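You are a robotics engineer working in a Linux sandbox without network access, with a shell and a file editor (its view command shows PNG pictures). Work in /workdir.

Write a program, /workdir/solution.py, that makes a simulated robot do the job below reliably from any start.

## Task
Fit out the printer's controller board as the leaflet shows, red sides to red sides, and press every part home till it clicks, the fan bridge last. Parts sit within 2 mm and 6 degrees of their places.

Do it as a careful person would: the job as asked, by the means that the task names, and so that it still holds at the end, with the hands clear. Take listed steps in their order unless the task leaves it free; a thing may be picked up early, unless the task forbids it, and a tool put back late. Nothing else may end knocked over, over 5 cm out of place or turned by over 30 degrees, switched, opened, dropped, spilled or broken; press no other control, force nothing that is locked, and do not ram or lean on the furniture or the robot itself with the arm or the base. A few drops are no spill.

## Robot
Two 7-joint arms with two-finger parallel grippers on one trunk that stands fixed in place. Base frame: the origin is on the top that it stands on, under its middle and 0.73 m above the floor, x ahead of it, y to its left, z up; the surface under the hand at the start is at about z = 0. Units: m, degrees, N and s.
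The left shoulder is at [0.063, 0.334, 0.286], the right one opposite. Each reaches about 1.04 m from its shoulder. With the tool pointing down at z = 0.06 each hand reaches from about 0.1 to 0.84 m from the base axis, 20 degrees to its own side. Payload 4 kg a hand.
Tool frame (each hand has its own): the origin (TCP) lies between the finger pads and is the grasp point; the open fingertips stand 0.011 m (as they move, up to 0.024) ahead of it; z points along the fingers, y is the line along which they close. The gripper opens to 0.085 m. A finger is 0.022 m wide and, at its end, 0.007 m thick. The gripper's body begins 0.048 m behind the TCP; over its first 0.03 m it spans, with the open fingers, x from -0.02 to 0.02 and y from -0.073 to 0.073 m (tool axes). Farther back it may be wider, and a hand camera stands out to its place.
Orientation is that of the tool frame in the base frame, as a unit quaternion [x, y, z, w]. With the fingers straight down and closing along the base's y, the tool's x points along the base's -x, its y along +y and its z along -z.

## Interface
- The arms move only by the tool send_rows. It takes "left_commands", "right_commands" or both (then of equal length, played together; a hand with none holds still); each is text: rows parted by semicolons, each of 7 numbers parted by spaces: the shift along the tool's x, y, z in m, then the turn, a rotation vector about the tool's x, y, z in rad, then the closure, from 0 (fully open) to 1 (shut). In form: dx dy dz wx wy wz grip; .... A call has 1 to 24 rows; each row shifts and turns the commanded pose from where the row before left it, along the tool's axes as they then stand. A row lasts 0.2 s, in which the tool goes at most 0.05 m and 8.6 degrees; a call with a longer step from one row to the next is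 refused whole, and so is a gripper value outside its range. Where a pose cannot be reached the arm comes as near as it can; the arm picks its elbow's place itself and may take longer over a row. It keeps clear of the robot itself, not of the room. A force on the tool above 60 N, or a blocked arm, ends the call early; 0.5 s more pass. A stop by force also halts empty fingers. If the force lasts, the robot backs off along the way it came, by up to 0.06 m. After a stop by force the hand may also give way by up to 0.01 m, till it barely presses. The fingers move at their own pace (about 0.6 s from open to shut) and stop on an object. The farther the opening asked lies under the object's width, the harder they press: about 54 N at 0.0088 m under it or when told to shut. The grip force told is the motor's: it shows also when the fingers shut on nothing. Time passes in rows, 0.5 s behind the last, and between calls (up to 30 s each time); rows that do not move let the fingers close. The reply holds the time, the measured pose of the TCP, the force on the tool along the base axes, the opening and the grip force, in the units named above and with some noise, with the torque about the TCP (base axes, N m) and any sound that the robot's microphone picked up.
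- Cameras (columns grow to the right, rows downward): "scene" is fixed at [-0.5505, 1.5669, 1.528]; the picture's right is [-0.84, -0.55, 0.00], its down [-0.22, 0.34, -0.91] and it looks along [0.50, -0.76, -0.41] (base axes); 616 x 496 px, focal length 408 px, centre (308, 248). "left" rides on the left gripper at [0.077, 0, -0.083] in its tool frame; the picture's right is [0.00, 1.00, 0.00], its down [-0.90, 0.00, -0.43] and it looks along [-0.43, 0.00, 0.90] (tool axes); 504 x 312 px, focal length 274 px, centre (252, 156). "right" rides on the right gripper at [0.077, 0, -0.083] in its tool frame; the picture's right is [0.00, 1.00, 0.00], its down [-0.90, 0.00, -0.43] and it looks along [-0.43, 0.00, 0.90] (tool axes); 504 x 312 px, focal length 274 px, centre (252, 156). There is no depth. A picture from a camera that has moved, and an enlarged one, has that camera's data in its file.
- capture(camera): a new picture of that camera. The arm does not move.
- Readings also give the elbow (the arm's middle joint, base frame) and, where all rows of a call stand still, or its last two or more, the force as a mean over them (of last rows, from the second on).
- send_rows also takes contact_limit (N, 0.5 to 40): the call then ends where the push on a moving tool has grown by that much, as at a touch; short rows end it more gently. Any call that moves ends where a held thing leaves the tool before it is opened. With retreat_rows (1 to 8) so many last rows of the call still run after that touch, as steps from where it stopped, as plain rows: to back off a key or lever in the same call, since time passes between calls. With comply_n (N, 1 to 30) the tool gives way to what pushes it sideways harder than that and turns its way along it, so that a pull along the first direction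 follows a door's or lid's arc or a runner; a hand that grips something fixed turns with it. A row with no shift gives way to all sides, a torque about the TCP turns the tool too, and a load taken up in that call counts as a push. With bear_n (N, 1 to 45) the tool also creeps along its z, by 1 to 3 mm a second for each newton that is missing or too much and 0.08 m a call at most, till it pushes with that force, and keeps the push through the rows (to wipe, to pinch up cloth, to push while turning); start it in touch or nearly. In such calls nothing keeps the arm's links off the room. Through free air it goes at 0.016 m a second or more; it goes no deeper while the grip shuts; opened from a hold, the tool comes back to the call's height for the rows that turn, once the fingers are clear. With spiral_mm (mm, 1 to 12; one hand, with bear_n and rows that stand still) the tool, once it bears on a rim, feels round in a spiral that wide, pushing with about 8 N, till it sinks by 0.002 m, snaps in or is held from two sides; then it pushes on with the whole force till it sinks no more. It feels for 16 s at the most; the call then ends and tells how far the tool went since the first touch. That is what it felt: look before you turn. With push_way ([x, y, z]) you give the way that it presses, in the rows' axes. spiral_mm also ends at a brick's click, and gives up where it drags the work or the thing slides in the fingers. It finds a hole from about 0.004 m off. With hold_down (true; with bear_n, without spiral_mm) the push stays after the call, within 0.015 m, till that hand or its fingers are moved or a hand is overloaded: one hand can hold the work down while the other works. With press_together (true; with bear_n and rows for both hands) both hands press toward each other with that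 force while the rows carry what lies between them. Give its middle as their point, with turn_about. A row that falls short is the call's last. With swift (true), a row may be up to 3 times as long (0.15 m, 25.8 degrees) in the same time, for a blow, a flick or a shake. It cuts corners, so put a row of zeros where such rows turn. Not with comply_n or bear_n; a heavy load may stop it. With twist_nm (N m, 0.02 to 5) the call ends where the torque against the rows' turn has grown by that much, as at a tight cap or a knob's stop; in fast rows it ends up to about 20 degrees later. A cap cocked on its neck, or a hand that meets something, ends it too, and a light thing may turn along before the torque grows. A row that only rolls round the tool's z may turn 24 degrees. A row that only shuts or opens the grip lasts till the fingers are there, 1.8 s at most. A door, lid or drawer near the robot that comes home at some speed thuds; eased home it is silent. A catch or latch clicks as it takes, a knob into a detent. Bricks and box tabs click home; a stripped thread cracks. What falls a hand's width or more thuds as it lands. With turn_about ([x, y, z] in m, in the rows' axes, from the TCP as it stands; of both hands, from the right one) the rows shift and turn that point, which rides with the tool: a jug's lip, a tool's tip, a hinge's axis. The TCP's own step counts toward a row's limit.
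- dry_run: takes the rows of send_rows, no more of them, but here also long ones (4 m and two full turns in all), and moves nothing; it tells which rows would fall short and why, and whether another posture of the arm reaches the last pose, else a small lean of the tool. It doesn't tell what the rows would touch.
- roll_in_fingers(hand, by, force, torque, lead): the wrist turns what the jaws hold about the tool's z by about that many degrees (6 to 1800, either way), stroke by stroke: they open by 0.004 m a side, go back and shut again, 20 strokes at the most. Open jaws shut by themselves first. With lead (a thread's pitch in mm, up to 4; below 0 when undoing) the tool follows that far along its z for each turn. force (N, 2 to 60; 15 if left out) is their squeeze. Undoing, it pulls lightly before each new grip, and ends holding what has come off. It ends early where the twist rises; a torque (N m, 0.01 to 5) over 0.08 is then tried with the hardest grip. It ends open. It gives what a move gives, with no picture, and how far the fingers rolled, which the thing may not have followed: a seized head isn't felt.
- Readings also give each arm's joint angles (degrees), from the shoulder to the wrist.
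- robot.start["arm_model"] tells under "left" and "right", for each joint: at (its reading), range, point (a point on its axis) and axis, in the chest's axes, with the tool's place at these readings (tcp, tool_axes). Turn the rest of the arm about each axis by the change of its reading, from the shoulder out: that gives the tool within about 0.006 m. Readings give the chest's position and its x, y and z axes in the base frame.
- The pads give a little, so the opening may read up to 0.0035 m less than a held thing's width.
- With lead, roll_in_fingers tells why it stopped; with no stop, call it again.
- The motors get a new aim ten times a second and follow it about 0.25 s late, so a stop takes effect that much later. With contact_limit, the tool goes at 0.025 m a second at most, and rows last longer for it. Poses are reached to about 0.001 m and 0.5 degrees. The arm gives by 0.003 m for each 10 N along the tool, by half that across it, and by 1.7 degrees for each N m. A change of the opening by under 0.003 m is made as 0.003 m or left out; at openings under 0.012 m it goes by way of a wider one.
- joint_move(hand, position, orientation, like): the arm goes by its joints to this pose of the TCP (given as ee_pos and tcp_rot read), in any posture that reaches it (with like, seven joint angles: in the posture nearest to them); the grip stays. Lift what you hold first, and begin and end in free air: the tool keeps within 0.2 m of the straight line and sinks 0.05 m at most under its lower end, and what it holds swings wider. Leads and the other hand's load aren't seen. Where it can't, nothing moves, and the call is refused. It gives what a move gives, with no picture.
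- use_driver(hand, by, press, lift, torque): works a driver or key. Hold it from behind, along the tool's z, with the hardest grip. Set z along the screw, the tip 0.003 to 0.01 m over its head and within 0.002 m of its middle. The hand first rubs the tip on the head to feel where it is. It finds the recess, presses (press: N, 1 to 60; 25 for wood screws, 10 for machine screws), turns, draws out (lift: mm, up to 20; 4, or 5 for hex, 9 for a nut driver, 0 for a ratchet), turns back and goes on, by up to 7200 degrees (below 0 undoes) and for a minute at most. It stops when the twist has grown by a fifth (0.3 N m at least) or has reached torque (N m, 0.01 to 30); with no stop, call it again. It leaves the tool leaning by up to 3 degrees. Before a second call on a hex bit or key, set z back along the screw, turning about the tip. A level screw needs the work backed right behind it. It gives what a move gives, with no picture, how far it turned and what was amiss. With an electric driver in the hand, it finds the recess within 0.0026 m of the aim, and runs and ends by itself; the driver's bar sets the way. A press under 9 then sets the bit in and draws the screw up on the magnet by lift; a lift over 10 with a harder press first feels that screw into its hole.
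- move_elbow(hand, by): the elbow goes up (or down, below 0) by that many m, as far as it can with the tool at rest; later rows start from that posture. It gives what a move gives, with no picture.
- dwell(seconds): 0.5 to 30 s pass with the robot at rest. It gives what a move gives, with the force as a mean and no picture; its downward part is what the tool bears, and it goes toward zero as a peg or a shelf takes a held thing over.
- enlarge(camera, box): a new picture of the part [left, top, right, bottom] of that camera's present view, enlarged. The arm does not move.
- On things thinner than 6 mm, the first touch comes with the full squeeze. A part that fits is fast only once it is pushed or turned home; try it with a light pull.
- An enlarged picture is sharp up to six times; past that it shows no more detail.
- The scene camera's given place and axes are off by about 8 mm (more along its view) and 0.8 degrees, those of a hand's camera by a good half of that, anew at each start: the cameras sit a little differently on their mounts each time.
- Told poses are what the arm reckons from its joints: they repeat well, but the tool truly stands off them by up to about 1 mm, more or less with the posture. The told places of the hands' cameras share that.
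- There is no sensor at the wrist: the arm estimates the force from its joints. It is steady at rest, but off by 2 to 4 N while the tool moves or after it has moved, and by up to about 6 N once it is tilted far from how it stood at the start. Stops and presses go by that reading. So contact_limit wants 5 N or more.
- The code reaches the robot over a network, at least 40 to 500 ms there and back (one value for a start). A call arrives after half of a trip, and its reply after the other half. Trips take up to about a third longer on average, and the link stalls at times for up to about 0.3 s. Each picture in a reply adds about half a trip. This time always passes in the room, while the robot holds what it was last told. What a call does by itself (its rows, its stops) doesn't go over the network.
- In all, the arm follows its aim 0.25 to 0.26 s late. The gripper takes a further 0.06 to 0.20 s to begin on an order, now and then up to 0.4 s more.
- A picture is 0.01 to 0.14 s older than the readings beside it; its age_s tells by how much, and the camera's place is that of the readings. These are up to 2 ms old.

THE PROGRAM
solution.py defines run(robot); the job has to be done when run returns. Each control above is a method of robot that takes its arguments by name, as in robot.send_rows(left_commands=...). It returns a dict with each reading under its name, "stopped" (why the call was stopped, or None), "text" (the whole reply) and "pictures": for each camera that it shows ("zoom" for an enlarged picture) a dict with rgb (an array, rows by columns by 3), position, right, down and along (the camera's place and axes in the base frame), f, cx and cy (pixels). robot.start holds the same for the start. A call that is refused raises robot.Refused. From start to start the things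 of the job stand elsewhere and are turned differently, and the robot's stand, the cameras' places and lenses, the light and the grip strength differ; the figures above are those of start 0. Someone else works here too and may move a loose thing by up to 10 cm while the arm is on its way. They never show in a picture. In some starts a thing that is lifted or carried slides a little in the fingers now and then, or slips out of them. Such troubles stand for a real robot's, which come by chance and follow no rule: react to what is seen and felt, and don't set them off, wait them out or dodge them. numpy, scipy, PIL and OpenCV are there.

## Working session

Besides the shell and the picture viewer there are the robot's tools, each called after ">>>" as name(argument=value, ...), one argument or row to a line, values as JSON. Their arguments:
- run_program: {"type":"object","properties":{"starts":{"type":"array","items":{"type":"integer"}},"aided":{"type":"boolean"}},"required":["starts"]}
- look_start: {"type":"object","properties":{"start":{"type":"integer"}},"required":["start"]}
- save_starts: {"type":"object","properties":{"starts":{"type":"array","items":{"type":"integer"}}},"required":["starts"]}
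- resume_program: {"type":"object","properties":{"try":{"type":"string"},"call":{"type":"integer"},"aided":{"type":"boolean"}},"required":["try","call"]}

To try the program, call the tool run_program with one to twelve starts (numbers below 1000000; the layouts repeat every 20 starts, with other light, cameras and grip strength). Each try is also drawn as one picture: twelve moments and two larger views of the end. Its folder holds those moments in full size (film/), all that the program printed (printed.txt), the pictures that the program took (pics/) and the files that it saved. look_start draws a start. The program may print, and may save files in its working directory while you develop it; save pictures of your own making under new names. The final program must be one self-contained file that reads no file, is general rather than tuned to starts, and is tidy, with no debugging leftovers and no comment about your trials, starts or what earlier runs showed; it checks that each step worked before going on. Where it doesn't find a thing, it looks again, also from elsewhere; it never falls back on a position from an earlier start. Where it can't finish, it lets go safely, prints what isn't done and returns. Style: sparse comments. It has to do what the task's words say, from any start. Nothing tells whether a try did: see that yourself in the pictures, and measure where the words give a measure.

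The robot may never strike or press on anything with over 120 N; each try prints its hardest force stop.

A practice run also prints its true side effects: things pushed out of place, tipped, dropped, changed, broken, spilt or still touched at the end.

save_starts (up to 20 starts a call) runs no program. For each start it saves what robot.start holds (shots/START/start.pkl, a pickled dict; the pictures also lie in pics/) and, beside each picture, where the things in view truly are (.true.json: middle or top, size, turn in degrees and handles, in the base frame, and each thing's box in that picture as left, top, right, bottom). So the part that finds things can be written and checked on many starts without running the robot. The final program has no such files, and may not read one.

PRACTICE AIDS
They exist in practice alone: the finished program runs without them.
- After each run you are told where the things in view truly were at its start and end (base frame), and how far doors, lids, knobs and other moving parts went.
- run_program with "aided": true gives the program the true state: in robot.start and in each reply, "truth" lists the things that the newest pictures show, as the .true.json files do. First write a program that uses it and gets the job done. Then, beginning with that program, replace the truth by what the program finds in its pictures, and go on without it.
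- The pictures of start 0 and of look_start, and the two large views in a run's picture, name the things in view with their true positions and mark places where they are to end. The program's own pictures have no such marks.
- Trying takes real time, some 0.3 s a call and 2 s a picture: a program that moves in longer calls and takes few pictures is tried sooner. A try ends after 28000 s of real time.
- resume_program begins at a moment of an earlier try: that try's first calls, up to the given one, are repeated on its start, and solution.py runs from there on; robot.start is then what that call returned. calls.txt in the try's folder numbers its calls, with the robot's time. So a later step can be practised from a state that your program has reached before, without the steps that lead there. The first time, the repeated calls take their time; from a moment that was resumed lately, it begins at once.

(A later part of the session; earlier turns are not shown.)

>>> run_program(
  starts=[184,170,174,178,181,182],
)

```text
start 184: the program ran to its end; ended at 2506 s after 1376 calls; force stops 0; side effects: none; picture: runs/047_start184/film.png
truly, at the start (base frame, m): blue motor driver middle [0.316, 0.38, 0.007], turned 137.0 degrees; red fuse middle [0.288, -0.012, 0.009], turned 0.0 degrees; blue fuse middle [0.317, -0.017, 0.002], turned 19.0 degrees; memory stick middle [0.341, 0.243, 0.028], turned -99.0 degrees; fan bridge middle [0.367, 0.06, 0.022], turned -93.0 degrees; controller leaflet middle [0.518, 0.078, 0.133], turned -90.0 degrees; fuse holder middle [0.285, -0.115, 0.008], turned -90.0 degrees; driver holder middle [0.286, 0.251, 0.008], turned -99.0 degrees; gearbox leaflet middle [0.731, 0.095, 0.133], turned 90.0 degrees
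truly, at the end (base frame, m): blue motor driver middle [0.286, 0.061, 0.025], turned -89.0 degrees; blue motor driver middle [0.286, 0.117, 0.025], turned -90.0 degrees; blue motor driver middle [0.286, 0.089, 0.025], turned -90.0 degrees; gold motor driver middle [0.286, 0.033, 0.025], turned -90.0 degrees; red fuse middle [0.246, 0.133, 0.024], turned -90.0 degrees; blue fuse middle [0.224, 0.133, 0.024], turned -90.0 degrees; grey relay middle [0.232, 0.095, 0.029], turned -90.0 degrees; green terminal plug middle [0.226, 0.057, 0.025], turned -90.0 degrees; memory stick middle [0.232, 0.018, 0.033], turned -90.0 degrees; fan bridge middle [0.286, 0.075, 0.033], turned -90.0 degrees; feed knob middle [0.28, -0.505, 0.087], turned -90.0 degrees; extruder cover middle [0.28, -0.505, 0.072], turned -90.0 degrees; red scrap tray middle [0.3, -0.695, 0.012], turned -90.0 degrees; extruder leaflet middle [0.528, -0.505, 0.133], turned -90.0 degrees
Setback: the right arm was stopped: stopped (right hand): the held thing left the tool; the commanded pose is now the measured one.
All parts are fitted.

start 170: the program ran to its end; ended at 2783 s after 1301 calls; force stops 0; side effects: none; picture: runs/047_start170/film.png
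truly, at the start (base frame, m): blue motor driver middle [0.282, 0.218, 0.008], turned 116.0 degrees; blue motor driver middle [0.169, -0.058, 0.007], turned -29.0 degrees; blue motor driver middle [0.074, 0.19, 0.007], turned 78.0 degrees; gold motor driver middle [0.115, 0.067, 0.007], turned 112.0 degrees; red fuse middle [0.086, 0.086, 0.002], turned -40.0 degrees; grey relay middle [0.079, -0.09, 0.008], turned 66.0 degrees; green terminal plug middle [0.296, -0.327, 0.007], turned -111.0 degrees; memory stick middle [0.351, 0.162, 0.028], turned -89.0 degrees; fan bridge middle [0.28, -0.114, 0.022], turned -152.0 degrees; controller leaflet middle [0.486, -0.053, 0.133], turned -90.0 degrees; driver holder middle [0.296, 0.161, 0.008], turned -89.0 degrees; fuse holder middle [0.261, -0.265, 0.008], turned -91.0 degrees; gearbox leaflet middle [0.731, -0.005, 0.133], turned 90.0 degrees
truly, at the end (base frame, m): blue motor driver middle [0.286, -0.039, 0.025], turned -90.0 degrees; blue motor driver middle [0.286, -0.011, 0.025], turned -89.0 degrees; blue motor driver middle [0.286, 0.017, 0.025], turned -90.0 degrees; gold motor driver middle [0.286, -0.067, 0.025], turned -90.0 degrees; red fuse middle [0.246, 0.033, 0.024], turned 90.0 degrees; blue fuse middle [0.224, 0.033, 0.024], turned -90.0 degrees; grey relay middle [0.232, -0.005, 0.029], turned -90.0 degrees; green terminal plug middle [0.226, -0.043, 0.025], turned 90.0 degrees; memory stick middle [0.232, -0.081, 0.032], turned -90.0 degrees; fan bridge middle [0.286, -0.025, 0.033], turned 90.0 degrees; feed knob middle [0.28, -0.605, 0.087], turned -90.0 degrees; black thumb nut middle [0.28, -0.566, 0.083], turned -90.0 degrees; extruder cover middle [0.28, -0.605, 0.072], turned -90.0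 degrees; extruder leaflet middle [0.529, -0.605, 0.133], turned -90.0 degrees; new drive gear middle [0.25, -0.455, 0.01], turned -90.0 degrees
Setback: the right arm was stopped: stopped (right hand): the held thing left the tool; the commanded pose is now the measured one.
Setback: the right arm was stopped: stopped (right hand): the held thing left the tool; the commanded pose is now the measured one.
All parts are fitted.

start 174: the program ran to its end; ended at 2173 s after 1135 calls; force stops 0; side effects: none; picture: runs/047_start174/film.png
truly, at the start (base frame, m): blue motor driver middle [0.386, -0.069, 0.007], turned -43.0 degrees; red fuse middle [0.379, -0.21, 0.002], turned -39.0 degrees; green terminal plug middle [0.377, -0.329, 0.007], turned 159.0 degrees; fan bridge middle [0.104, 0.163, 0.022], turned 123.0 degrees; controller leaflet middle [0.518, -0.019, 0.133], turned -89.0 degrees; gearbox leaflet middle [0.731, -0.005, 0.133], turned 90.0 degrees; extruder leaflet middle [0.528, -0.605, 0.133], turned -90.0 degrees; extruder cover middle [0.28, -0.605, 0.072], turned -90.0 degrees; fuse holder middle [0.266, -0.208, 0.008], turned -76.0 degrees; gearbox base middle [0.92, -0.005, 0.048], turned 90.0 degrees; driver holder middle [0.311, 0.159, 0.008], turned -86.0 degrees; ring gear middle [0.92, 0.19, 0.013], turned 90.0 degrees
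truly, at the end (base frame, m): red fuse middle [0.246, 0.033, 0.024], turned 90.0 degrees; blue fuse middle [0.224, 0.033, 0.024], turned 90.0 degrees; grey relay middle [0.232, -0.006, 0.029], turned -90.0 degrees; green terminal plug middle [0.226, -0.043, 0.025], turned 90.0 degrees; memory stick middle [0.232, -0.081, 0.032], turned -91.0 degrees; fan bridge middle [0.286, -0.025, 0.033], turned 90.0 degrees; feed knob middle [0.28, -0.605, 0.087], turned -90.0 degrees; black thumb nut middle [0.28, -0.566, 0.083], turned -90.0 degrees; extruder cover middle [0.28, -0.605, 0.072], turned -90.0 degrees; extruder leaflet middle [0.528, -0.605, 0.133], turned -90.0 degrees; red scrap tray middle [0.3, -0.795, 0.012], turned -90.0 degrees; new drive gear middle [0.25, -0.455, 0.01], turned -90.0 degrees
Setback: the left hand fell short.
Setback: the blue driver has moved.
All parts are fitted.

start 178: the program ran to its end; ended at 2805 s after 1540 calls; force stops 1, the hardest at 61 N; side effects: none; picture: runs/047_start178/film.png
truly, at the start (base frame, m): blue motor driver middle [0.345, 0.268, 0.007], turned -153.0 degrees; blue motor driver middle [0.281, 0.066, 0.012], turned -106.0 degrees; blue motor driver middle [0.257, 0.289, 0.007], turned -147.0 degrees; gold motor driver middle [0.041, 0.117, 0.007], turned -106.0 degrees; red fuse middle [0.274, -0.301, 0.002], turned 20.0 degrees; blue fuse middle [0.247, -0.029, 0.014], turned -129.0 degrees; grey relay middle [0.364, 0.011, 0.008], turned 60.0 degrees; green terminal plug middle [0.362, -0.053, 0.007], turned 131.0 degrees; memory stick middle [0.361, 0.191, 0.028], turned -84.0 degrees; fan bridge middle [0.144, -0.009, 0.022], turned 78.0 degrees; controller leaflet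 middle [0.503, 0.01, 0.133], turned -92.0 degrees; fuse holder middle [0.285, -0.215, 0.008], turned -90.0 degrees; gearbox leaflet middle [0.731, -0.005, 0.133], turned 90.0 degrees; driver holder middle [0.306, 0.185, 0.008], turned -84.0 degrees
truly, at the end (base frame, m): blue motor driver middle [0.286, 0.017, 0.025], turned -90.0 degrees; blue motor driver middle [0.286, -0.039, 0.025], turned -90.0 degrees; blue motor driver middle [0.286, -0.011, 0.025], turned -90.0 degrees; gold motor driver middle [0.286, -0.067, 0.025], turned -90.0 degrees; red fuse middle [0.246, 0.033, 0.024], turned 90.0 degrees; blue fuse middle [0.224, 0.033, 0.024], turned -90.0 degrees; grey relay middle [0.232, -0.005, 0.029], turned -91.0 degrees; green terminal plug middle [0.226, -0.043, 0.025], turned -91.0 degrees; memory stick middle [0.232, -0.081, 0.032], turned -91.0 degrees; fan bridge middle [0.286, -0.025, 0.033], turned 90.0 degrees; feed knob middle [0.28, -0.605, 0.087], turned -90.0 degrees; black thumb nut middle [0.28, -0.566, 0.083], turned -90.0 degrees; extruder cover middle [0.28, -0.605, 0.072], turned -90.0 degrees; extruder leaflet middle [0.528, -0.605, 0.133], turned -90.0 degrees; new drive gear middle [0.25, -0.455, 0.01], turned -90.0 degrees
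Setback: the left hand was stopped: stopped in row 7 (left hand): the force on the tool changed by as much as was asked; the commanded pose now lies on the row's line, as far along as the tool got.
Setback: the left hand was stopped: stopped in row 3 (left hand): the held thing left the tool; the commanded pose is now the measured one.
Setback: the right hand did not get hold of the red fuse.
All parts are fitted.

start 181: the program ran to its end; ended at 3267 s after 1365 calls; force stops 0; side effects: none; picture: runs/047_start181/film.png
truly, at the start (base frame, m): blue motor driver middle [0.062, 0.238, 0.007], turned 116.0 degrees; blue motor driver middle [0.235, 0.167, 0.007], turned 31.0 degrees; blue motor driver middle [0.353, 0.032, 0.007], turned 138.0 degrees; gold motor driver middle [0.378, 0.265, 0.007], turned -146.0 degrees; red fuse middle [0.285, -0.32, 0.002], turned 43.0 degrees; blue fuse middle [0.122, -0.001, 0.002], turned 115.0 degrees; grey relay middle [0.393, -0.268, 0.008], turned -93.0 degrees; green terminal plug middle [0.21, -0.349, 0.007], turned 8.0 degrees; memory stick middle [0.38, 0.135, 0.028], turned -92.0 degrees; fan bridge middle [0.288, -0.081, 0.022], turned -139.0 degrees; controller leaflet middle [0.522, -0.015, 0.133], turned -91.0 degrees; driver holder middle [0.325, 0.138, 0.008], turned -92.0 degrees; fuse holder middle [0.285, -0.215, 0.008], turned -90.0 degrees; extruder leaflet middle [0.528, -0.605, 0.133], turned -90.0 degrees; black thumb nut middle [0.28, -0.566, 0.083], turned -90.0 degrees; new drive gear middle [0.25, -0.455, 0.01], turned -90.0 degrees
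truly, at the end (base frame, m): blue motor driver middle [0.286, -0.011, 0.025], turned -90.0 degrees; blue motor driver middle [0.286, -0.039, 0.025], turned -90.0 degrees; blue motor driver middle [0.286, 0.017, 0.025], turned -90.0 degrees; gold motor driver middle [0.286, -0.067, 0.025], turned -90.0 degrees; red fuse middle [0.246, 0.033, 0.024], turned -90.0 degrees; blue fuse middle [0.224, 0.033, 0.024], turned 90.0 degrees; grey relay middle [0.232, -0.005, 0.029], turned -90.0 degrees; green terminal plug middle [0.226, -0.043, 0.025], turned -91.0 degrees; memory stick middle [0.232, -0.081, 0.032], turned -90.0 degrees; fan bridge middle [0.286, -0.025, 0.033], turned 90.0 degrees; feed knob middle [0.28, -0.605, 0.087], turned -90.0 degrees; black thumb nut middle [0.28, -0.566, 0.083], turned -90.0 degrees; extruder cover middle [0.28, -0.605, 0.072], turned -90.0 degrees; extruder leaflet middle [0.528, -0.605, 0.133], turned -90.0 degrees; red scrap tray middle [0.3, -0.795, 0.012], turned -90.0 degrees; new drive gear middle [0.25, -0.455, 0.01], turned -90.0 degrees
Setback: the left arm was stopped: stopped (left hand): the held thing left the tool; the commanded pose is now the measured one.
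Setback: the blue fuse has moved.
Setback: the left hand was stopped: stopped in row 6 (left hand): the held thing left the tool; the commanded pose is now the measured one.
All parts are fitted.

start 182: the program ran to its end; ended at 2552 s after 1158 calls; force stops 0; side effects: none; picture: runs/047_start182/film.png
truly, at the start (base frame, m): blue motor driver middle [0.397, 0.259, 0.007], turned -35.0 degrees; blue motor driver middle [0.231, 0.035, 0.011], turned -80.0 degrees; gold motor driver middle [0.335, 0.251, 0.007], turned 121.0 degrees; red fuse middle [0.159, 0.011, 0.002], turned 25.0 degrees; grey relay middle [0.165, 0.149, 0.008], turned -3.0 degrees; green terminal plug middle [0.384, 0.334, 0.007], turned 128.0 degrees; fan bridge middle [0.076, 0.158, 0.022], turned -52.0 degrees; controller leaflet middle [0.522, 0.161, 0.133], turned -90.0 degrees; fuse holder middle [0.285, -0.015, 0.008], turned -90.0 degrees; driver holder middle [0.228, 0.391, 0.008], turned -90.0 degrees; new drive gear middle [0.25, -0.255, 0.01], turned -90.0 degrees; gearbox leaflet middle [0.731, 0.195, 0.133], turned 90.0 degrees
truly, at the end (base frame, m): blue motor driver middle [0.286, 0.217, 0.025], turned -90.0 degrees; blue motor driver middle [0.286, 0.189, 0.025], turned -90.0 degrees; blue motor driver middle [0.286, 0.161, 0.025], turned -90.0 degrees; gold motor driver middle [0.286, 0.133, 0.025], turned -90.0 degrees; red fuse middle [0.246, 0.233, 0.024], turned -90.0 degrees; blue fuse middle [0.224, 0.233, 0.024], turned 90.0 degrees; grey relay middle [0.232, 0.195, 0.029], turned -90.0 degrees; green terminal plug middle [0.226, 0.157, 0.025], turned 90.0 degrees; memory stick middle [0.232, 0.119, 0.032], turned 90.0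 degrees; fan bridge middle [0.286, 0.175, 0.033], turned -90.0 degrees; red scrap tray middle [0.3, -0.595, 0.012], turned -90.0 degrees; feed knob middle [0.28, -0.405, 0.087], turned -90.0 degrees; extruder cover middle [0.28, -0.405, 0.072], turned -90.0 degrees; black thumb nut middle [0.28, -0.366, 0.083], turned -90.0 degrees; extruder leaflet middle [0.529, -0.405, 0.133], turned -90.0 degrees; driver holder middle [0.228, 0.391, 0.008], turned -90.0 degrees
All parts are fitted.
```

```bash
cd /workdir && ls runs | tail -8 && ls runs/047_start174/pics | tail -24 && tail -30 runs/047_start174/printed.txt && md5sum solution.py && wc solution.py
```

```text
045_start124
046_start164
047_start170
047_start174
047_start178
047_start181
047_start182
047_start184
935_zoom.json
935_zoom.png
936_zoom.json
936_zoom.png
941_zoom.json
941_zoom.png
942_zoom.json
942_zoom.png
963_zoom.json
963_zoom.png
964_zoom.json
964_zoom.png
970_zoom.json
970_zoom.png
973_zoom.json
973_zoom.png
977_zoom.json
977_zoom.png
987_zoom.json
987_zoom.png
994_zoom.json
994_zoom.png
995_zoom.json
995_zoom.png
Setback: the left hand fell short.
Setback: the blue driver has moved.
All parts are fitted.
45092d5950261ddc49e4c0eabd511256  solution.py
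  1994  14064 108879 solution.py
```

```bash
cd /workdir && ls runs/047_start174/pics/*.png | sort -t/ -k4 -n | tail -16; cat dev/mos.py; tail -5 runs/047_start174/calls.txt | cut -c1-200
```

```text
runs/047_start174/pics/1094_zoom.png
runs/047_start174/pics/1095_zoom.png
runs/047_start174/pics/1100_zoom.png
runs/047_start174/pics/1101_zoom.png
runs/047_start174/pics/1122_zoom.png
runs/047_start174/pics/1123_zoom.png
runs/047_start174/pics/1133_zoom.png
runs/047_start174/pics/1136_zoom.png
runs/047_start174/pics/1140_zoom.png
runs/047_start174/pics/1149_zoom.png
runs/047_start174/pics/1156_zoom.png
runs/047_start174/pics/1157_zoom.png
runs/047_start174/pics/1162_zoom.png
runs/047_start174/pics/1163_zoom.png
runs/047_start174/pics/1188_zoom.png
runs/047_start174/pics/1189_zoom.png
import sys,cv2,numpy as np,os
# mos.py cols scale rot files...
cols=int(sys.argv[1]);sc=float(sys.argv[2]);rot=int(sys.argv[3]);ims=[]
for f in sys.argv[4:]:
    im=cv2.imread(f)
    if im is None: continue
    if rot: im=im[::-1,::-1].copy()
    im=cv2.resize(im,None,fx=sc,fy=sc,interpolation=cv2.INTER_AREA if sc<1 else cv2.INTER_CUBIC)
    cv2.putText(im,os.path.basename(f)[:-4],(3,12),0,.45,(0,255,255),1)
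    ims.append(im)
H=max(i.shape[0] for i in ims);W=max(i.shape[1] for i in ims)
rows=-(-len(ims)//cols);o=np.zeros((rows*H,cols*W,3),np.uint8)
for k,i in enumerate(ims): o[k//cols*H:k//cols*H+i.shape[0],k%cols*W:k%cols*W+i.shape[1]]=i
cv2.imwrite('/workdir/pics/v.png',o)
1131 2165.1 s send_rows
1132 2167.0 s joint_move
1133 2169.0 s joint_move
1134 2171.0 s joint_move
1135 2172.8 s joint_move
```

```bash
cd /workdir && python3 dev/mos.py 4 0.8 0 $(ls runs/047_start174/pics/*.png | sort -t/ -k4 -n | tail -16)
```

```text
(no output)
```

View /workdir/pics/v.png

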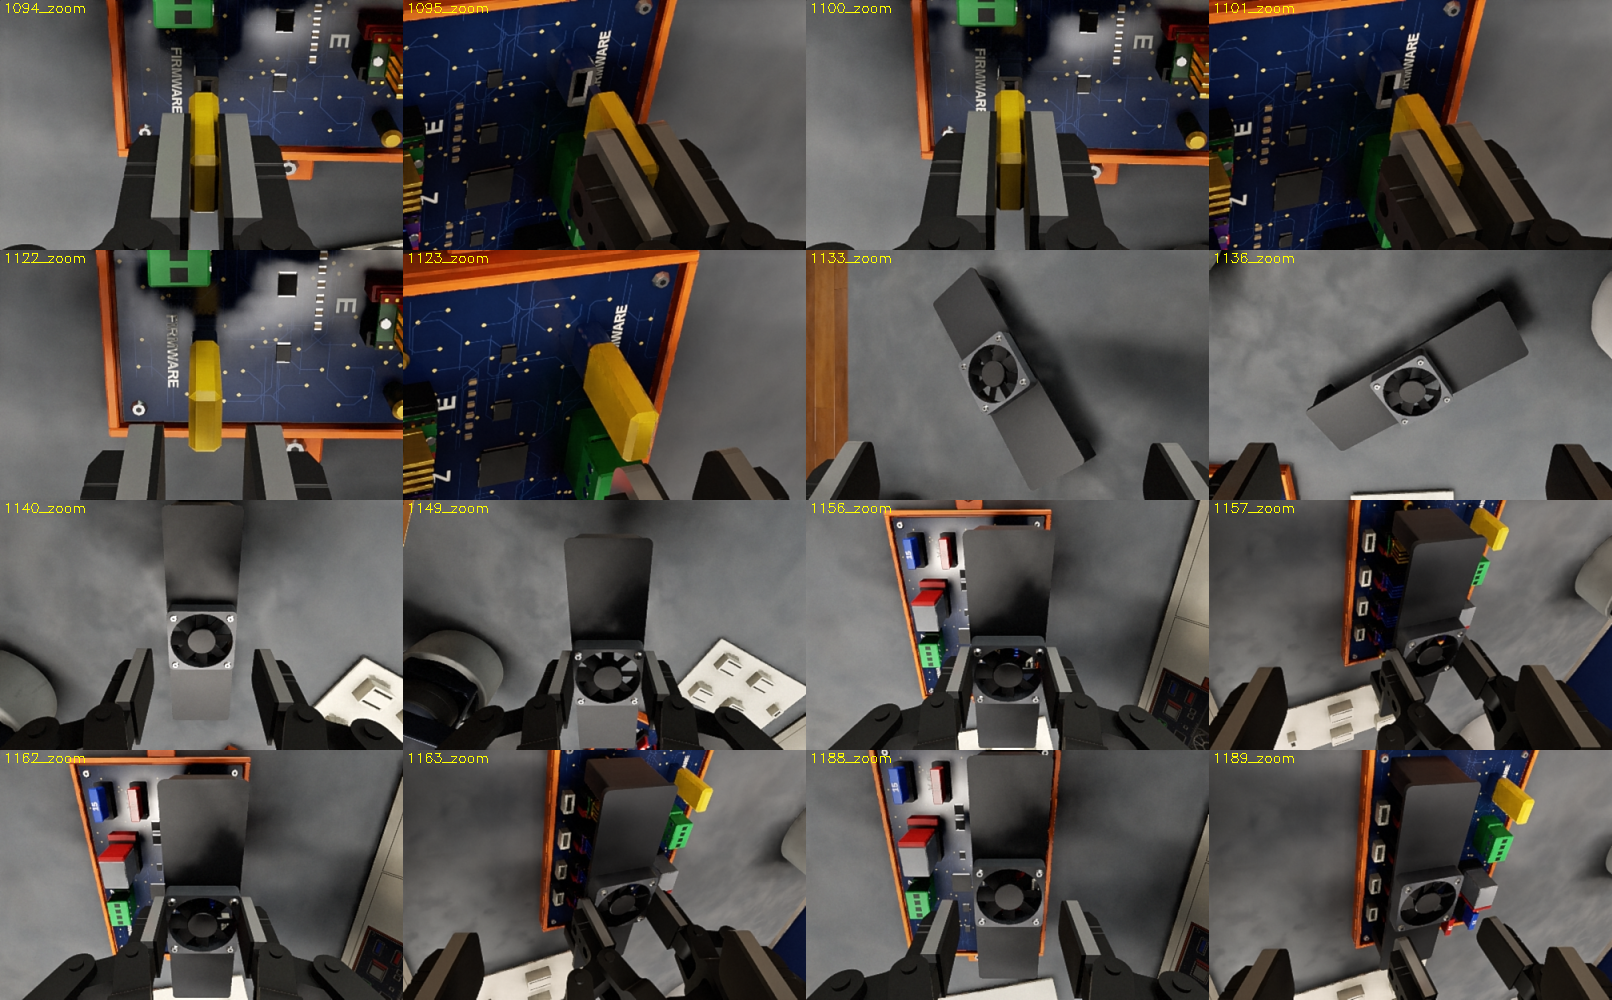

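```bash
cd /workdir && ls runs/047_start174/pics/*.png | sort -t/ -k4 -n | xargs -n1 basename | tr '\n' ' '; ls runs/047_start174 runs/047_start174/film
```

```text
000_left.png 000_right.png 000_scene.png 015_right.png 019_zoom.png 020_zoom.png 021_zoom.png 022_zoom.png 026_zoom.png 027_zoom.png 028_zoom.png 029_zoom.png 033_zoom.png 037_zoom.png 041_zoom.png 045_zoom.png 049_zoom.png 053_zoom.png 057_zoom.png 061_zoom.png 066_zoom.png 074_zoom.png 075_zoom.png 076_zoom.png 077_zoom.png 081_zoom.png 082_zoom.png 083_zoom.png 084_zoom.png 088_zoom.png 092_zoom.png 095_zoom.png 102_zoom.png 107_zoom.png 113_zoom.png 117_zoom.png 121_zoom.png 129_zoom.png 137_zoom.png 147_zoom.png 148_zoom.png 149_zoom.png 150_zoom.png 151_zoom.png 152_zoom.png 153_zoom.png 154_zoom.png 155_zoom.png 156_zoom.png 157_zoom.png 161_zoom.png 162_zoom.png 163_zoom.png 164_zoom.png 165_zoom.png 166_zoom.png 167_zoom.png 168_zoom.png 172_zoom.png 173_zoom.png 174_zoom.png 175_zoom.png 176_zoom.png 177_zoom.png 178_zoom.png 179_zoom.png 180_zoom.png 184_zoom.png 185_zoom.png 186_zoom.png 187_zoom.png 188_zoom.png 189_zoom.png 190_zoom.png 191_zoom.png 192_zoom.png 193_zoom.png 198_zoom.png 201_zoom.png 208_zoom.png 217_zoom.png 226_zoom.png 227_zoom.png 238_zoom.png 239_zoom.png 248_zoom.png 249_zoom.png 254_zoom.png 255_zoom.png 274_zoom.png 275_zoom.png 281_zoom.png 287_zoom.png 293_zoom.png 303_zoom.png 304_zoom.png 305_zoom.png 306_zoom.png 310_zoom.png 311_zoom.png 312_zoom.png 313_zoom.png 317_zoom.png 318_zoom.png 319_zoom.png 320_zoom.png 324_zoom.png 325_zoom.png 326_zoom.png 327_zoom.png 330_zoom.png 331_zoom.png 332_zoom.png 333_zoom.png 334_zoom.png 335_zoom.png 336_zoom.png 337_zoom.png 338_zoom.png 339_zoom.png 342_zoom.png 343_zoom.png 344_zoom.png 345_zoom.png 346_zoom.png 347_zoom.png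 348_zoom.png 349_zoom.png 350_zoom.png 355_zoom.png 356_zoom.png 357_zoom.png 358_zoom.png 359_zoom.png 360_zoom.png 361_zoom.png 362_zoom.png 363_zoom.png 366_zoom.png 367_zoom.png 368_zoom.png 369_zoom.png 370_zoom.png 371_zoom.png 372_zoom.png 373_zoom.png 374_zoom.png 378_zoom.png 381_zoom.png 385_zoom.png 394_zoom.png 402_zoom.png 403_zoom.png 413_zoom.png 414_zoom.png 429_zoom.png 430_zoom.png 435_zoom.png 436_zoom.png 456_zoom.png 457_zoom.png 471_zoom.png 475_zoom.png 484_zoom.png 493_zoom.png 502_zoom.png 503_zoom.png 513_zoom.png 514_zoom.png 528_zoom.png 529_zoom.png 534_zoom.png 535_zoom.png 552_zoom.png 553_zoom.png 563_zoom.png 566_zoom.png 570_zoom.png 579_zoom.png 588_zoom.png 589_zoom.png 599_zoom.png 600_zoom.png 612_zoom.png 613_zoom.png 619_zoom.png 620_zoom.png 637_zoom.png 638_zoom.png 651_zoom.png 655_zoom.png 659_zoom.png 669_zoom.png 680_zoom.png 684_zoom.png 688_zoom.png 698_zoom.png 705_zoom.png 706_zoom.png 717_zoom.png 718_zoom.png 728_zoom.png 729_zoom.png 734_zoom.png 735_zoom.png 753_zoom.png 754_zoom.png 764_zoom.png 767_zoom.png 771_zoom.png 781_zoom.png 791_zoom.png 795_zoom.png 799_zoom.png 809_zoom.png 816_zoom.png 817_zoom.png 827_zoom.png 828_zoom.png 842_zoom.png 843_zoom.png 848_zoom.png 849_zoom.png 868_zoom.png 869_zoom.png 880_zoom.png 884_zoom.png 892_zoom.png 901_zoom.png 913_zoom.png 914_zoom.png 924_zoom.png 925_zoom.png 935_zoom.png 936_zoom.png 941_zoom.png 942_zoom.png 963_zoom.png 964_zoom.png 970_zoom.png 973_zoom.png 977_zoom.png 987_zoom.png 994_zoom.png 995_zoom.png 1005_zoom.png 1006_zoom.png 1022_zoom.png 1023_zoom.png 1028_zoom.png 1029_zoom.png 1047_zoom.png 1048_zoom.png 1064_zoom.png 1067_zoom.png 1071_zoom.png 1080_zoom.png 1088_zoom.png 1089_zoom.png 1094_zoom.png 1095_zoom.png 1100_zoom.png 1101_zoom.png 1122_zoom.png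 1123_zoom.png 1133_zoom.png 1136_zoom.png 1140_zoom.png 1149_zoom.png 1156_zoom.png 1157_zoom.png 1162_zoom.png 1163_zoom.png 1188_zoom.png 1189_zoom.png runs/047_start174:
calls.txt
film
film.png
pics
printed.txt
solution.py

runs/047_start174/film:
00_0s.png
01_69s.png
02_125s.png
03_209s.png
04_350s.png
05_501s.png
06_787s.png
07_1032s.png
08_1273s.png
09_1569s.png
10_1844s.png
11_2173s.png
```

```bash
cd /workdir/runs/047_start174/pics && python3 /workdir/dev/mos.py 4 0.9 0 274_zoom.png 275_zoom.png 456_zoom.png 457_zoom.png 552_zoom.png 553_zoom.png 637_zoom.png 638_zoom.png 753_zoom.png 754_zoom.png 868_zoom.png 869_zoom.png 963_zoom.png 964_zoom.png 1047_zoom.png 1048_zoom.png
```

```text
(no output)
```

View /workdir/pics/v.png

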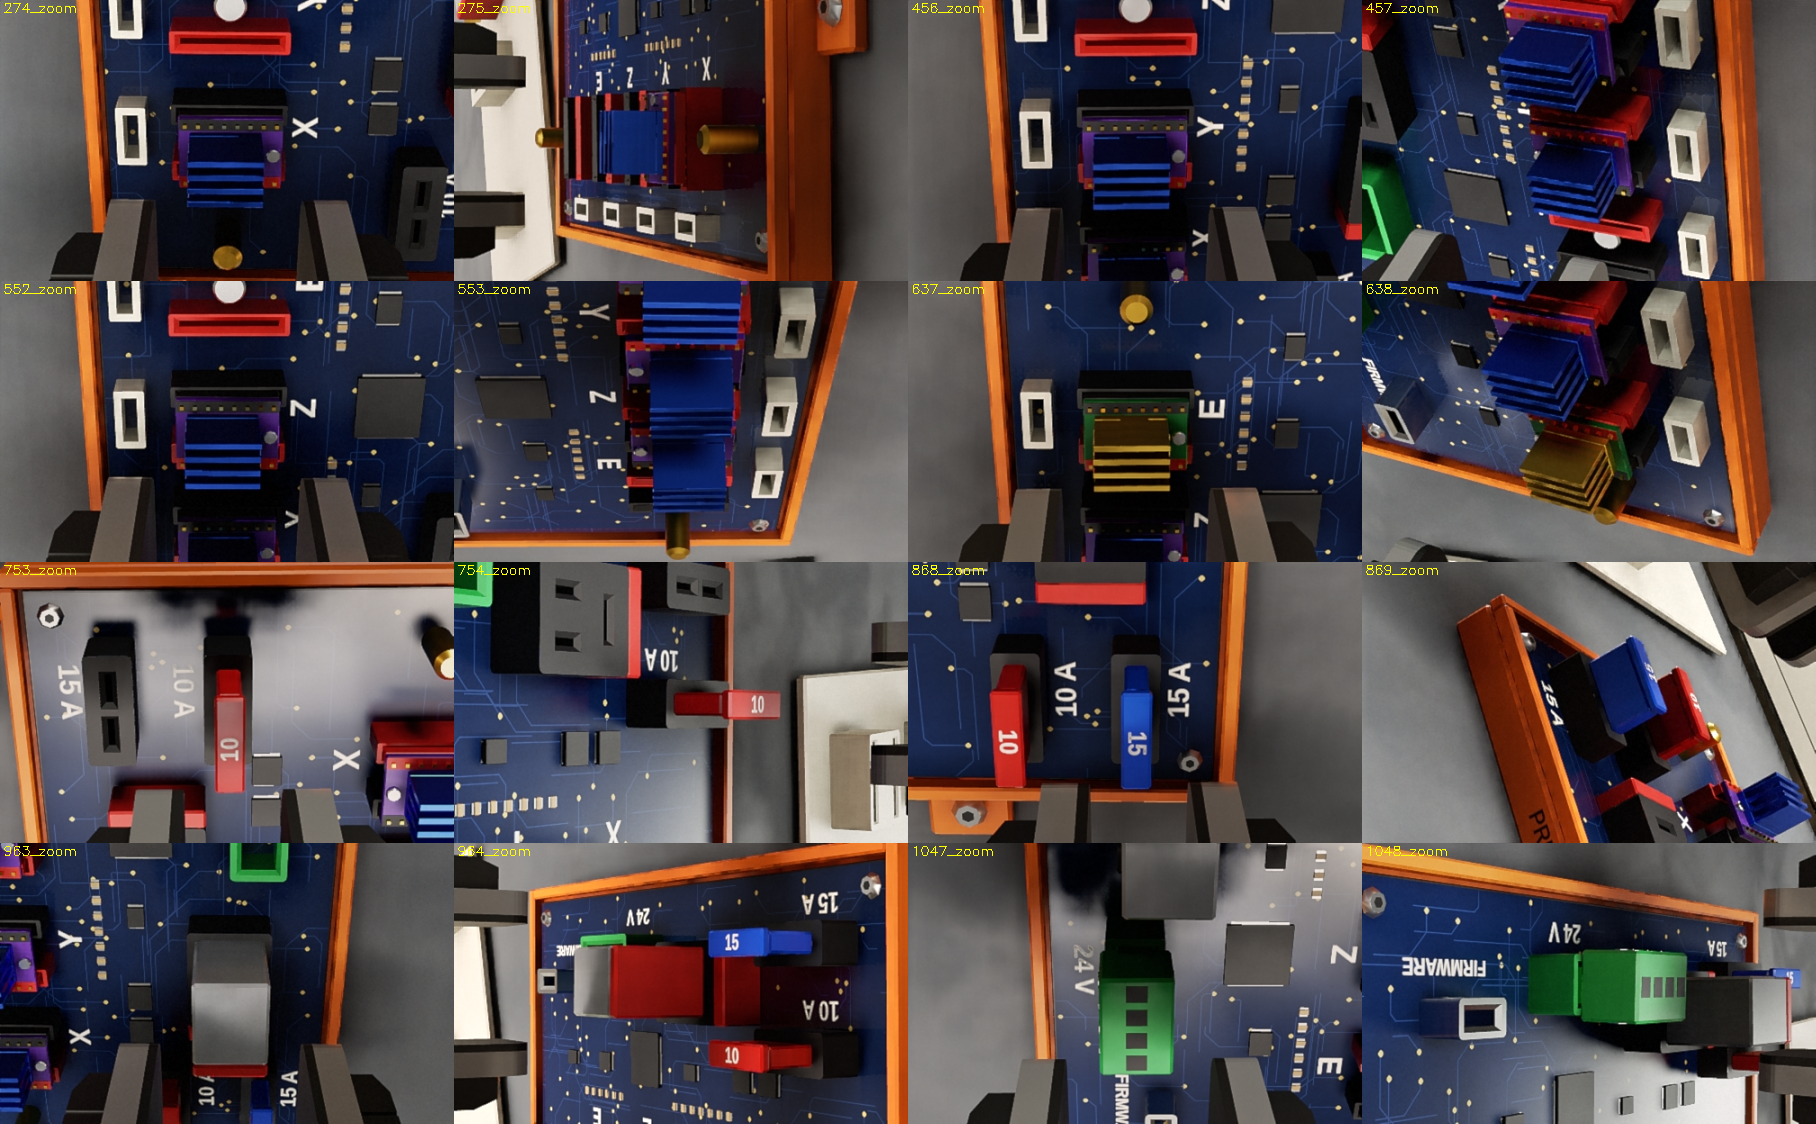

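>>> run_program(
  starts=[185,188,191,193,196,200],
)

```text
start 185: the program ran to its end; ended at 3152 s after 1526 calls; force stops 0; side effects: none; picture: runs/048_start185/film.png
truly, at the start (base frame, m): blue fuse middle [0.292, -0.165, 0.007], turned 32.0 degrees; memory stick middle [0.316, 0.329, 0.028], turned -71.0 degrees; fan bridge middle [0.352, 0.023, 0.022], turned 49.0 degrees; controller leaflet middle [0.529, 0.075, 0.133], turned -90.0 degrees; fuse holder middle [0.301, -0.134, 0.008], turned -72.0 degrees; driver holder middle [0.264, 0.311, 0.008], turned -71.0 degrees; gearbox leaflet middle [0.731, 0.095, 0.133], turned 90.0 degrees
truly, at the end (base frame, m): blue motor driver middle [0.286, 0.061, 0.025], turned -90.0 degrees; blue motor driver middle [0.286, 0.089, 0.025], turned -90.0 degrees; blue motor driver middle [0.286, 0.117, 0.025], turned -90.0 degrees; gold motor driver middle [0.286, 0.033, 0.025], turned -90.0 degrees; red fuse middle [0.246, 0.133, 0.024], turned 90.0 degrees; blue fuse middle [0.224, 0.133, 0.024], turned 90.0 degrees; grey relay middle [0.232, 0.095, 0.029], turned -90.0 degrees; green terminal plug middle [0.226, 0.057, 0.025], turned -90.0 degrees; memory stick middle [0.232, 0.019, 0.032], turned -90.0 degrees; fan bridge middle [0.286, 0.075, 0.033], turned 90.0 degrees; feed knob middle [0.28, -0.505, 0.087], turned -90.0 degrees; extruder cover middle [0.28, -0.505, 0.072], turned -90.0 degrees; red scrap tray middle [0.3, -0.695, 0.012], turned -90.0 degrees; extruder leaflet middle [0.529, -0.505, 0.133], turned -90.0 degrees; driver holder middle [0.264, 0.311, 0.008], turned -71.0 degrees
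Setback: the left arm was stopped: stopped (left hand): the held thing left the tool; the commanded pose is now the measured one.
Setback: the left hand was stopped: stopped in row 3 (left hand): the held thing left the tool; the commanded pose is now the measured one.
Setback: the right arm was stopped: stopped (right hand): the held thing left the tool; the commanded pose is now the measured one.
Setback: the right arm was stopped: stopped (right hand): the held thing left the tool; the commanded pose is now the measured one.
All parts are fitted.

start 188: the program ran to its end; ended at 2118 s after 1042 calls; force stops 0; side effects: none; picture: runs/048_start188/film.png
truly, at the start (base frame, m): red fuse middle [0.317, 0.412, 0.002], turned 8.0 degrees; green terminal plug middle [0.288, 0.08, 0.012], turned 171.0 degrees; fan bridge middle [0.377, 0.213, 0.022], turned 103.0 degrees; controller leaflet middle [0.529, 0.225, 0.133], turned -90.0 degrees; fuse holder middle [0.283, 0.05, 0.008], turned -93.0 degrees; driver holder middle [0.202, 0.434, 0.008], turned -119.0 degrees
truly, at the end (base frame, m): blue motor driver middle [0.286, 0.267, 0.025], turned -90.0 degrees; blue motor driver middle [0.286, 0.239, 0.025], turned -90.0 degrees; blue motor driver middle [0.286, 0.211, 0.025], turned -89.0 degrees; gold motor driver middle [0.286, 0.183, 0.025], turned -90.0 degrees; red fuse middle [0.246, 0.283, 0.024], turned 90.0 degrees; blue fuse middle [0.224, 0.283, 0.024], turned -90.0 degrees; grey relay middle [0.232, 0.245, 0.029], turned -90.0 degrees; green terminal plug middle [0.226, 0.207, 0.025], turned -90.0 degrees; memory stick middle [0.232, 0.169, 0.032], turned 90.0 degrees; fan bridge middle [0.286, 0.225, 0.033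], turned 90.0 degrees; red scrap tray middle [0.3, -0.545, 0.012], turned -90.0 degrees; driver holder middle [0.202, 0.434, 0.008], turned -119.0 degrees; extruder leaflet middle [0.529, -0.355, 0.133], turned -90.0 degrees
All parts are fitted.

start 191: the program ran to its end; ended at 2553 s after 1242 calls; force stops 0; side effects: none; picture: runs/048_start191/film.png
truly, at the start (base frame, m): blue motor driver middle [0.149, 0.082, 0.011], turned -164.0 degrees; blue motor driver middle [0.135, 0.064, 0.011], turned 44.0 degrees; blue motor driver middle [0.271, 0.136, 0.007], turned 25.0 degrees; gold motor driver middle [0.342, 0.132, 0.007], turned -128.0 degrees; red fuse middle [0.162, -0.036, 0.002], turned 143.0 degrees; blue fuse middle [0.37, -0.301, 0.002], turned 0.0 degrees; grey relay middle [0.402, 0.073, 0.008], turned 139.0 degrees; green terminal plug middle [0.305, -0.137, 0.007], turned -13.0 degrees; memory stick middle [0.24, 0.212, 0.028], turned -81.0 degrees; fan bridge middle [0.377, -0.046, 0.022], turned -77.0 degrees; controller leaflet middle [0.529, -0.025, 0.133], turned -90.0 degrees; fuse holder middle [0.285, -0.215, 0.008], turned -90.0 degrees; driver holder middle [0.186, 0.203, 0.008], turned -81.0 degrees; gearbox leaflet middle [0.731, -0.005, 0.133], turned 90.0 degrees
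truly, at the end (base frame, m): blue motor driver middle [0.286, -0.011, 0.025], turned -90.0 degrees; blue motor driver middle [0.286, 0.017, 0.025], turned -90.0 degrees; blue motor driver middle [0.286, -0.039, 0.025], turned -90.0 degrees; gold motor driver middle [0.286, -0.067, 0.025], turned -90.0 degrees; red fuse middle [0.246, 0.033, 0.024], turned 90.0 degrees; blue fuse middle [0.224, 0.033, 0.024], turned 90.0 degrees; grey relay middle [0.232, -0.004, 0.03], turned -91.0 degrees; green terminal plug middle [0.226, -0.043, 0.025], turned 90.0 degrees; memory stick middle [0.232, -0.081, 0.032], turned -90.0 degrees; fan bridge middle [0.286, -0.025, 0.033], turned -90.0 degrees; feed knob middle [0.28, -0.605, 0.087], turned -90.0 degrees; black thumb nut middle [0.28, -0.566, 0.083], turned -90.0 degrees; extruder cover middle [0.28, -0.605, 0.072], turned -90.0 degrees; extruder leaflet middle [0.528, -0.605, 0.133], turned -90.0 degrees; red scrap tray middle [0.3, -0.795, 0.012], turned -90.0 degrees
Setback: the left arm was stopped: stopped (left hand): the held thing left the tool; the commanded pose is now the measured one.
Setback: the right arm was stopped: stopped (right hand): the held thing left the tool; the commanded pose is now the measured one.
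All parts are fitted.

start 193: the program ran to its end; ended at 4397 s after 2028 calls; force stops 0; side effects: none; picture: runs/048_start193/film.png
truly, at the start (base frame, m): blue motor driver middle [0.358, 0.133, 0.007], turned -134.0 degrees; blue motor driver middle [0.183, 0.303, 0.007], turned 57.0 degrees; blue motor driver middle [0.26, 0.106, 0.023], turned 48.0 degrees; gold motor driver middle [0.084, 0.136, 0.007], turned -143.0 degrees; red fuse middle [0.337, -0.272, 0.002], turned -118.0 degrees; blue fuse middle [0.187, 0.154, 0.002], turned 49.0 degrees; grey relay middle [0.166, -0.05, 0.013], turned -114.0 degrees; green terminal plug middle [0.158, 0.061, 0.007], turned 16.0 degrees; memory stick middle [0.35, 0.258, 0.028], turned -93.0 degrees; fan bridge middle [0.367, 0.042, 0.022], turned -84.0 degrees; controller leaflet middle [0.529, 0.075, 0.133], turned -90.0 degrees; driver holder middle [0.295, 0.261, 0.008], turned -93.0 degrees; gearbox leaflet middle [0.731, 0.095, 0.133], turned 90.0 degrees; fuse holder middle [0.158, -0.085, 0.008], turned -100.0 degrees
truly, at the end (base frame, m): blue motor driver middle [0.286, 0.089, 0.025], turned -90.0 degrees; blue motor driver middle [0.286, 0.117, 0.025], turned -89.0 degrees; blue motor driver middle [0.286, 0.061, 0.025], turned -90.0 degrees; gold motor driver middle [0.286, 0.033, 0.025], turned -90.0 degrees; red fuse middle [0.246, 0.133, 0.024], turned 90.0 degrees; blue fuse middle [0.224, 0.133, 0.024], turned 90.0 degrees; grey relay middle [0.232, 0.095, 0.029], turned -90.0 degrees; green terminal plug middle [0.226, 0.057, 0.025], turned 90.0 degrees; memory stick middle [0.232, 0.019, 0.033], turned 90.0 degrees; fan bridge middle [0.286, 0.075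, 0.033], turned -90.0 degrees; feed knob middle [0.28, -0.505, 0.087], turned -90.0 degrees; extruder cover middle [0.28, -0.505, 0.072], turned -90.0 degrees; black thumb nut middle [0.28, -0.466, 0.083], turned -90.0 degrees; red scrap tray middle [0.3, -0.695, 0.012], turned -90.0 degrees; extruder leaflet middle [0.528, -0.505, 0.133], turned -90.0 degrees; new drive gear middle [0.25, -0.355, 0.01], turned -90.0 degrees
Setback: the right arm was stopped: stopped (right hand): the held thing left the tool; the commanded pose is now the measured one.
Setback: the left arm was stopped: stopped (left hand): the held thing left the tool; the commanded pose is now the measured one.
Setback: no relay is to be seen.
Setback: the right hand was stopped: stopped in row 5 (right hand): the held thing left the tool; the commanded pose is now the measured one.
Setback: the right arm was stopped: stopped (right hand): the held thing left the tool; the commanded pose is now the measured one.
Setback: the left arm was stopped: stopped (left hand): the held thing left the tool; the commanded pose is now the measured one.
Setback: the left arm was stopped: stopped (left hand): the held thing left the tool; the commanded pose is now the measured one.
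Setback: the right arm was stopped: stopped (right hand): the held thing left the tool; the commanded pose is now the measured one.
All parts are fitted.

start 196: the program ran to its end; ended at 2365 s after 1157 calls; force stops 0; side effects: none; picture: runs/048_start196/film.png
truly, at the start (base frame, m): blue motor driver middle [0.334, 0.223, 0.011], turned -20.0 degrees; grey relay middle [0.342, 0.135, 0.013], turned -7.0 degrees; green terminal plug middle [0.399, 0.049, 0.012], turned -177.0 degrees; memory stick middle [0.329, 0.489, 0.028], turned -84.0 degrees; fan bridge middle [0.378, 0.26, 0.022], turned -86.0 degrees; fuse holder middle [0.328, 0.084, 0.008], turned -84.0 degrees; controller leaflet middle [0.529, 0.275, 0.133], turned -90.0 degrees; driver holder middle [0.274, 0.483, 0.008], turned -84.0 degrees; extruder cover middle [0.28, -0.305, 0.072], turned -90.0 degrees; extruder leaflet middle [0.529, -0.305, 0.133], turned -90.0 degrees
truly, at the end (base frame, m): blue motor driver middle [0.286, 0.289, 0.025], turned -90.0 degrees; blue motor driver middle [0.286, 0.317, 0.025], turned -90.0 degrees; blue motor driver middle [0.286, 0.261, 0.025], turned -90.0 degrees; gold motor driver middle [0.286, 0.233, 0.025], turned -91.0 degrees; blue fuse middle [0.224, 0.333, 0.024], turned -90.0 degrees; grey relay middle [0.232, 0.295, 0.029], turned -90.0 degrees; green terminal plug middle [0.226, 0.257, 0.025], turned 90.0 degrees; memory stick middle [0.232, 0.219, 0.032], turned 90.0 degrees; fan bridge middle [0.286, 0.275, 0.033], turned -90.0 degrees; red scrap tray middle [0.3, -0.495, 0.012], turned -90.0 degrees; driver holder middle [0.274, 0.483, 0.008], turned -84.0 degrees; extruder cover middle [0.28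, -0.305, 0.072], turned -90.0 degrees; extruder leaflet middle [0.529, -0.305, 0.133], turned -90.0 degrees
All parts are fitted.

start 200: the program ran to its end; ended at 4302 s after 1903 calls; force stops 0; side effects: none; picture: runs/048_start200/film.png
truly, at the start (base frame, m): blue motor driver middle [0.319, 0.285, 0.007], turned -169.0 degrees; red fuse middle [0.329, 0.118, 0.01], turned 119.0 degrees; grey relay middle [0.308, 0.061, 0.008], turned -91.0 degrees; memory stick middle [0.344, 0.379, 0.028], turned -92.0 degrees; fan bridge middle [0.384, 0.122, 0.022], turned -88.0 degrees; controller leaflet middle [0.529, 0.175, 0.133], turned -90.0 degrees; fuse holder middle [0.285, -0.015, 0.008], turned -90.0 degrees; driver holder middle [0.289, 0.38, 0.008], turned -92.0 degrees
truly, at the end (base frame, m): blue motor driver middle [0.286, 0.217, 0.025], turned -90.0 degrees; blue motor driver middle [0.286, 0.161, 0.025], turned -90.0 degrees; blue motor driver middle [0.286, 0.189, 0.025], turned -90.0 degrees; gold motor driver middle [0.286, 0.133, 0.025], turned -90.0 degrees; red fuse middle [0.246, 0.233, 0.024], turned -90.0 degrees; blue fuse middle [0.224, 0.233, 0.024], turned -90.0 degrees; grey relay middle [0.232, 0.195, 0.029], turned -90.0 degrees; green terminal plug middle [0.226, 0.157, 0.025], turned 90.0 degrees; memory stick middle [0.232, 0.119, 0.032], turned -90.0 degrees; fan bridge middle [0.286, 0.175, 0.033], turned -90.0 degrees; red scrap tray middle [0.3, -0.595, 0.012], turned -90.0 degrees; feed knob middle [0.28, -0.405, 0.087], turned -90.0 degrees; extruder cover middle [0.28, -0.405, 0.072], turned -90.0 degrees; black thumb nut middle [0.28, -0.366, 0.083], turned -90.0 degrees; extruder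 leaflet middle [0.529, -0.405, 0.133], turned -90.0 degrees; driver holder middle [0.288, 0.38, 0.008], turned -92.0 degrees
Setback: the board does not look as it should.
Setback: the board does not look as it should.
Setback: the left hand was stopped: stopped in row 12 (left hand): the held thing left the tool; the commanded pose is now the measured one.
Setback: the right hand did not get hold of the red fuse.
Setback: the right arm was stopped: stopped (right hand): the held thing left the tool; the commanded pose is now the measured one.
Setback: the left hand was stopped: stopped in row 4 (left hand): the held thing left the tool; the commanded pose is now the measured one.
Setback: the right arm was stopped: stopped (right hand): the held thing left the tool; the commanded pose is now the measured one.
All parts are fitted.
```

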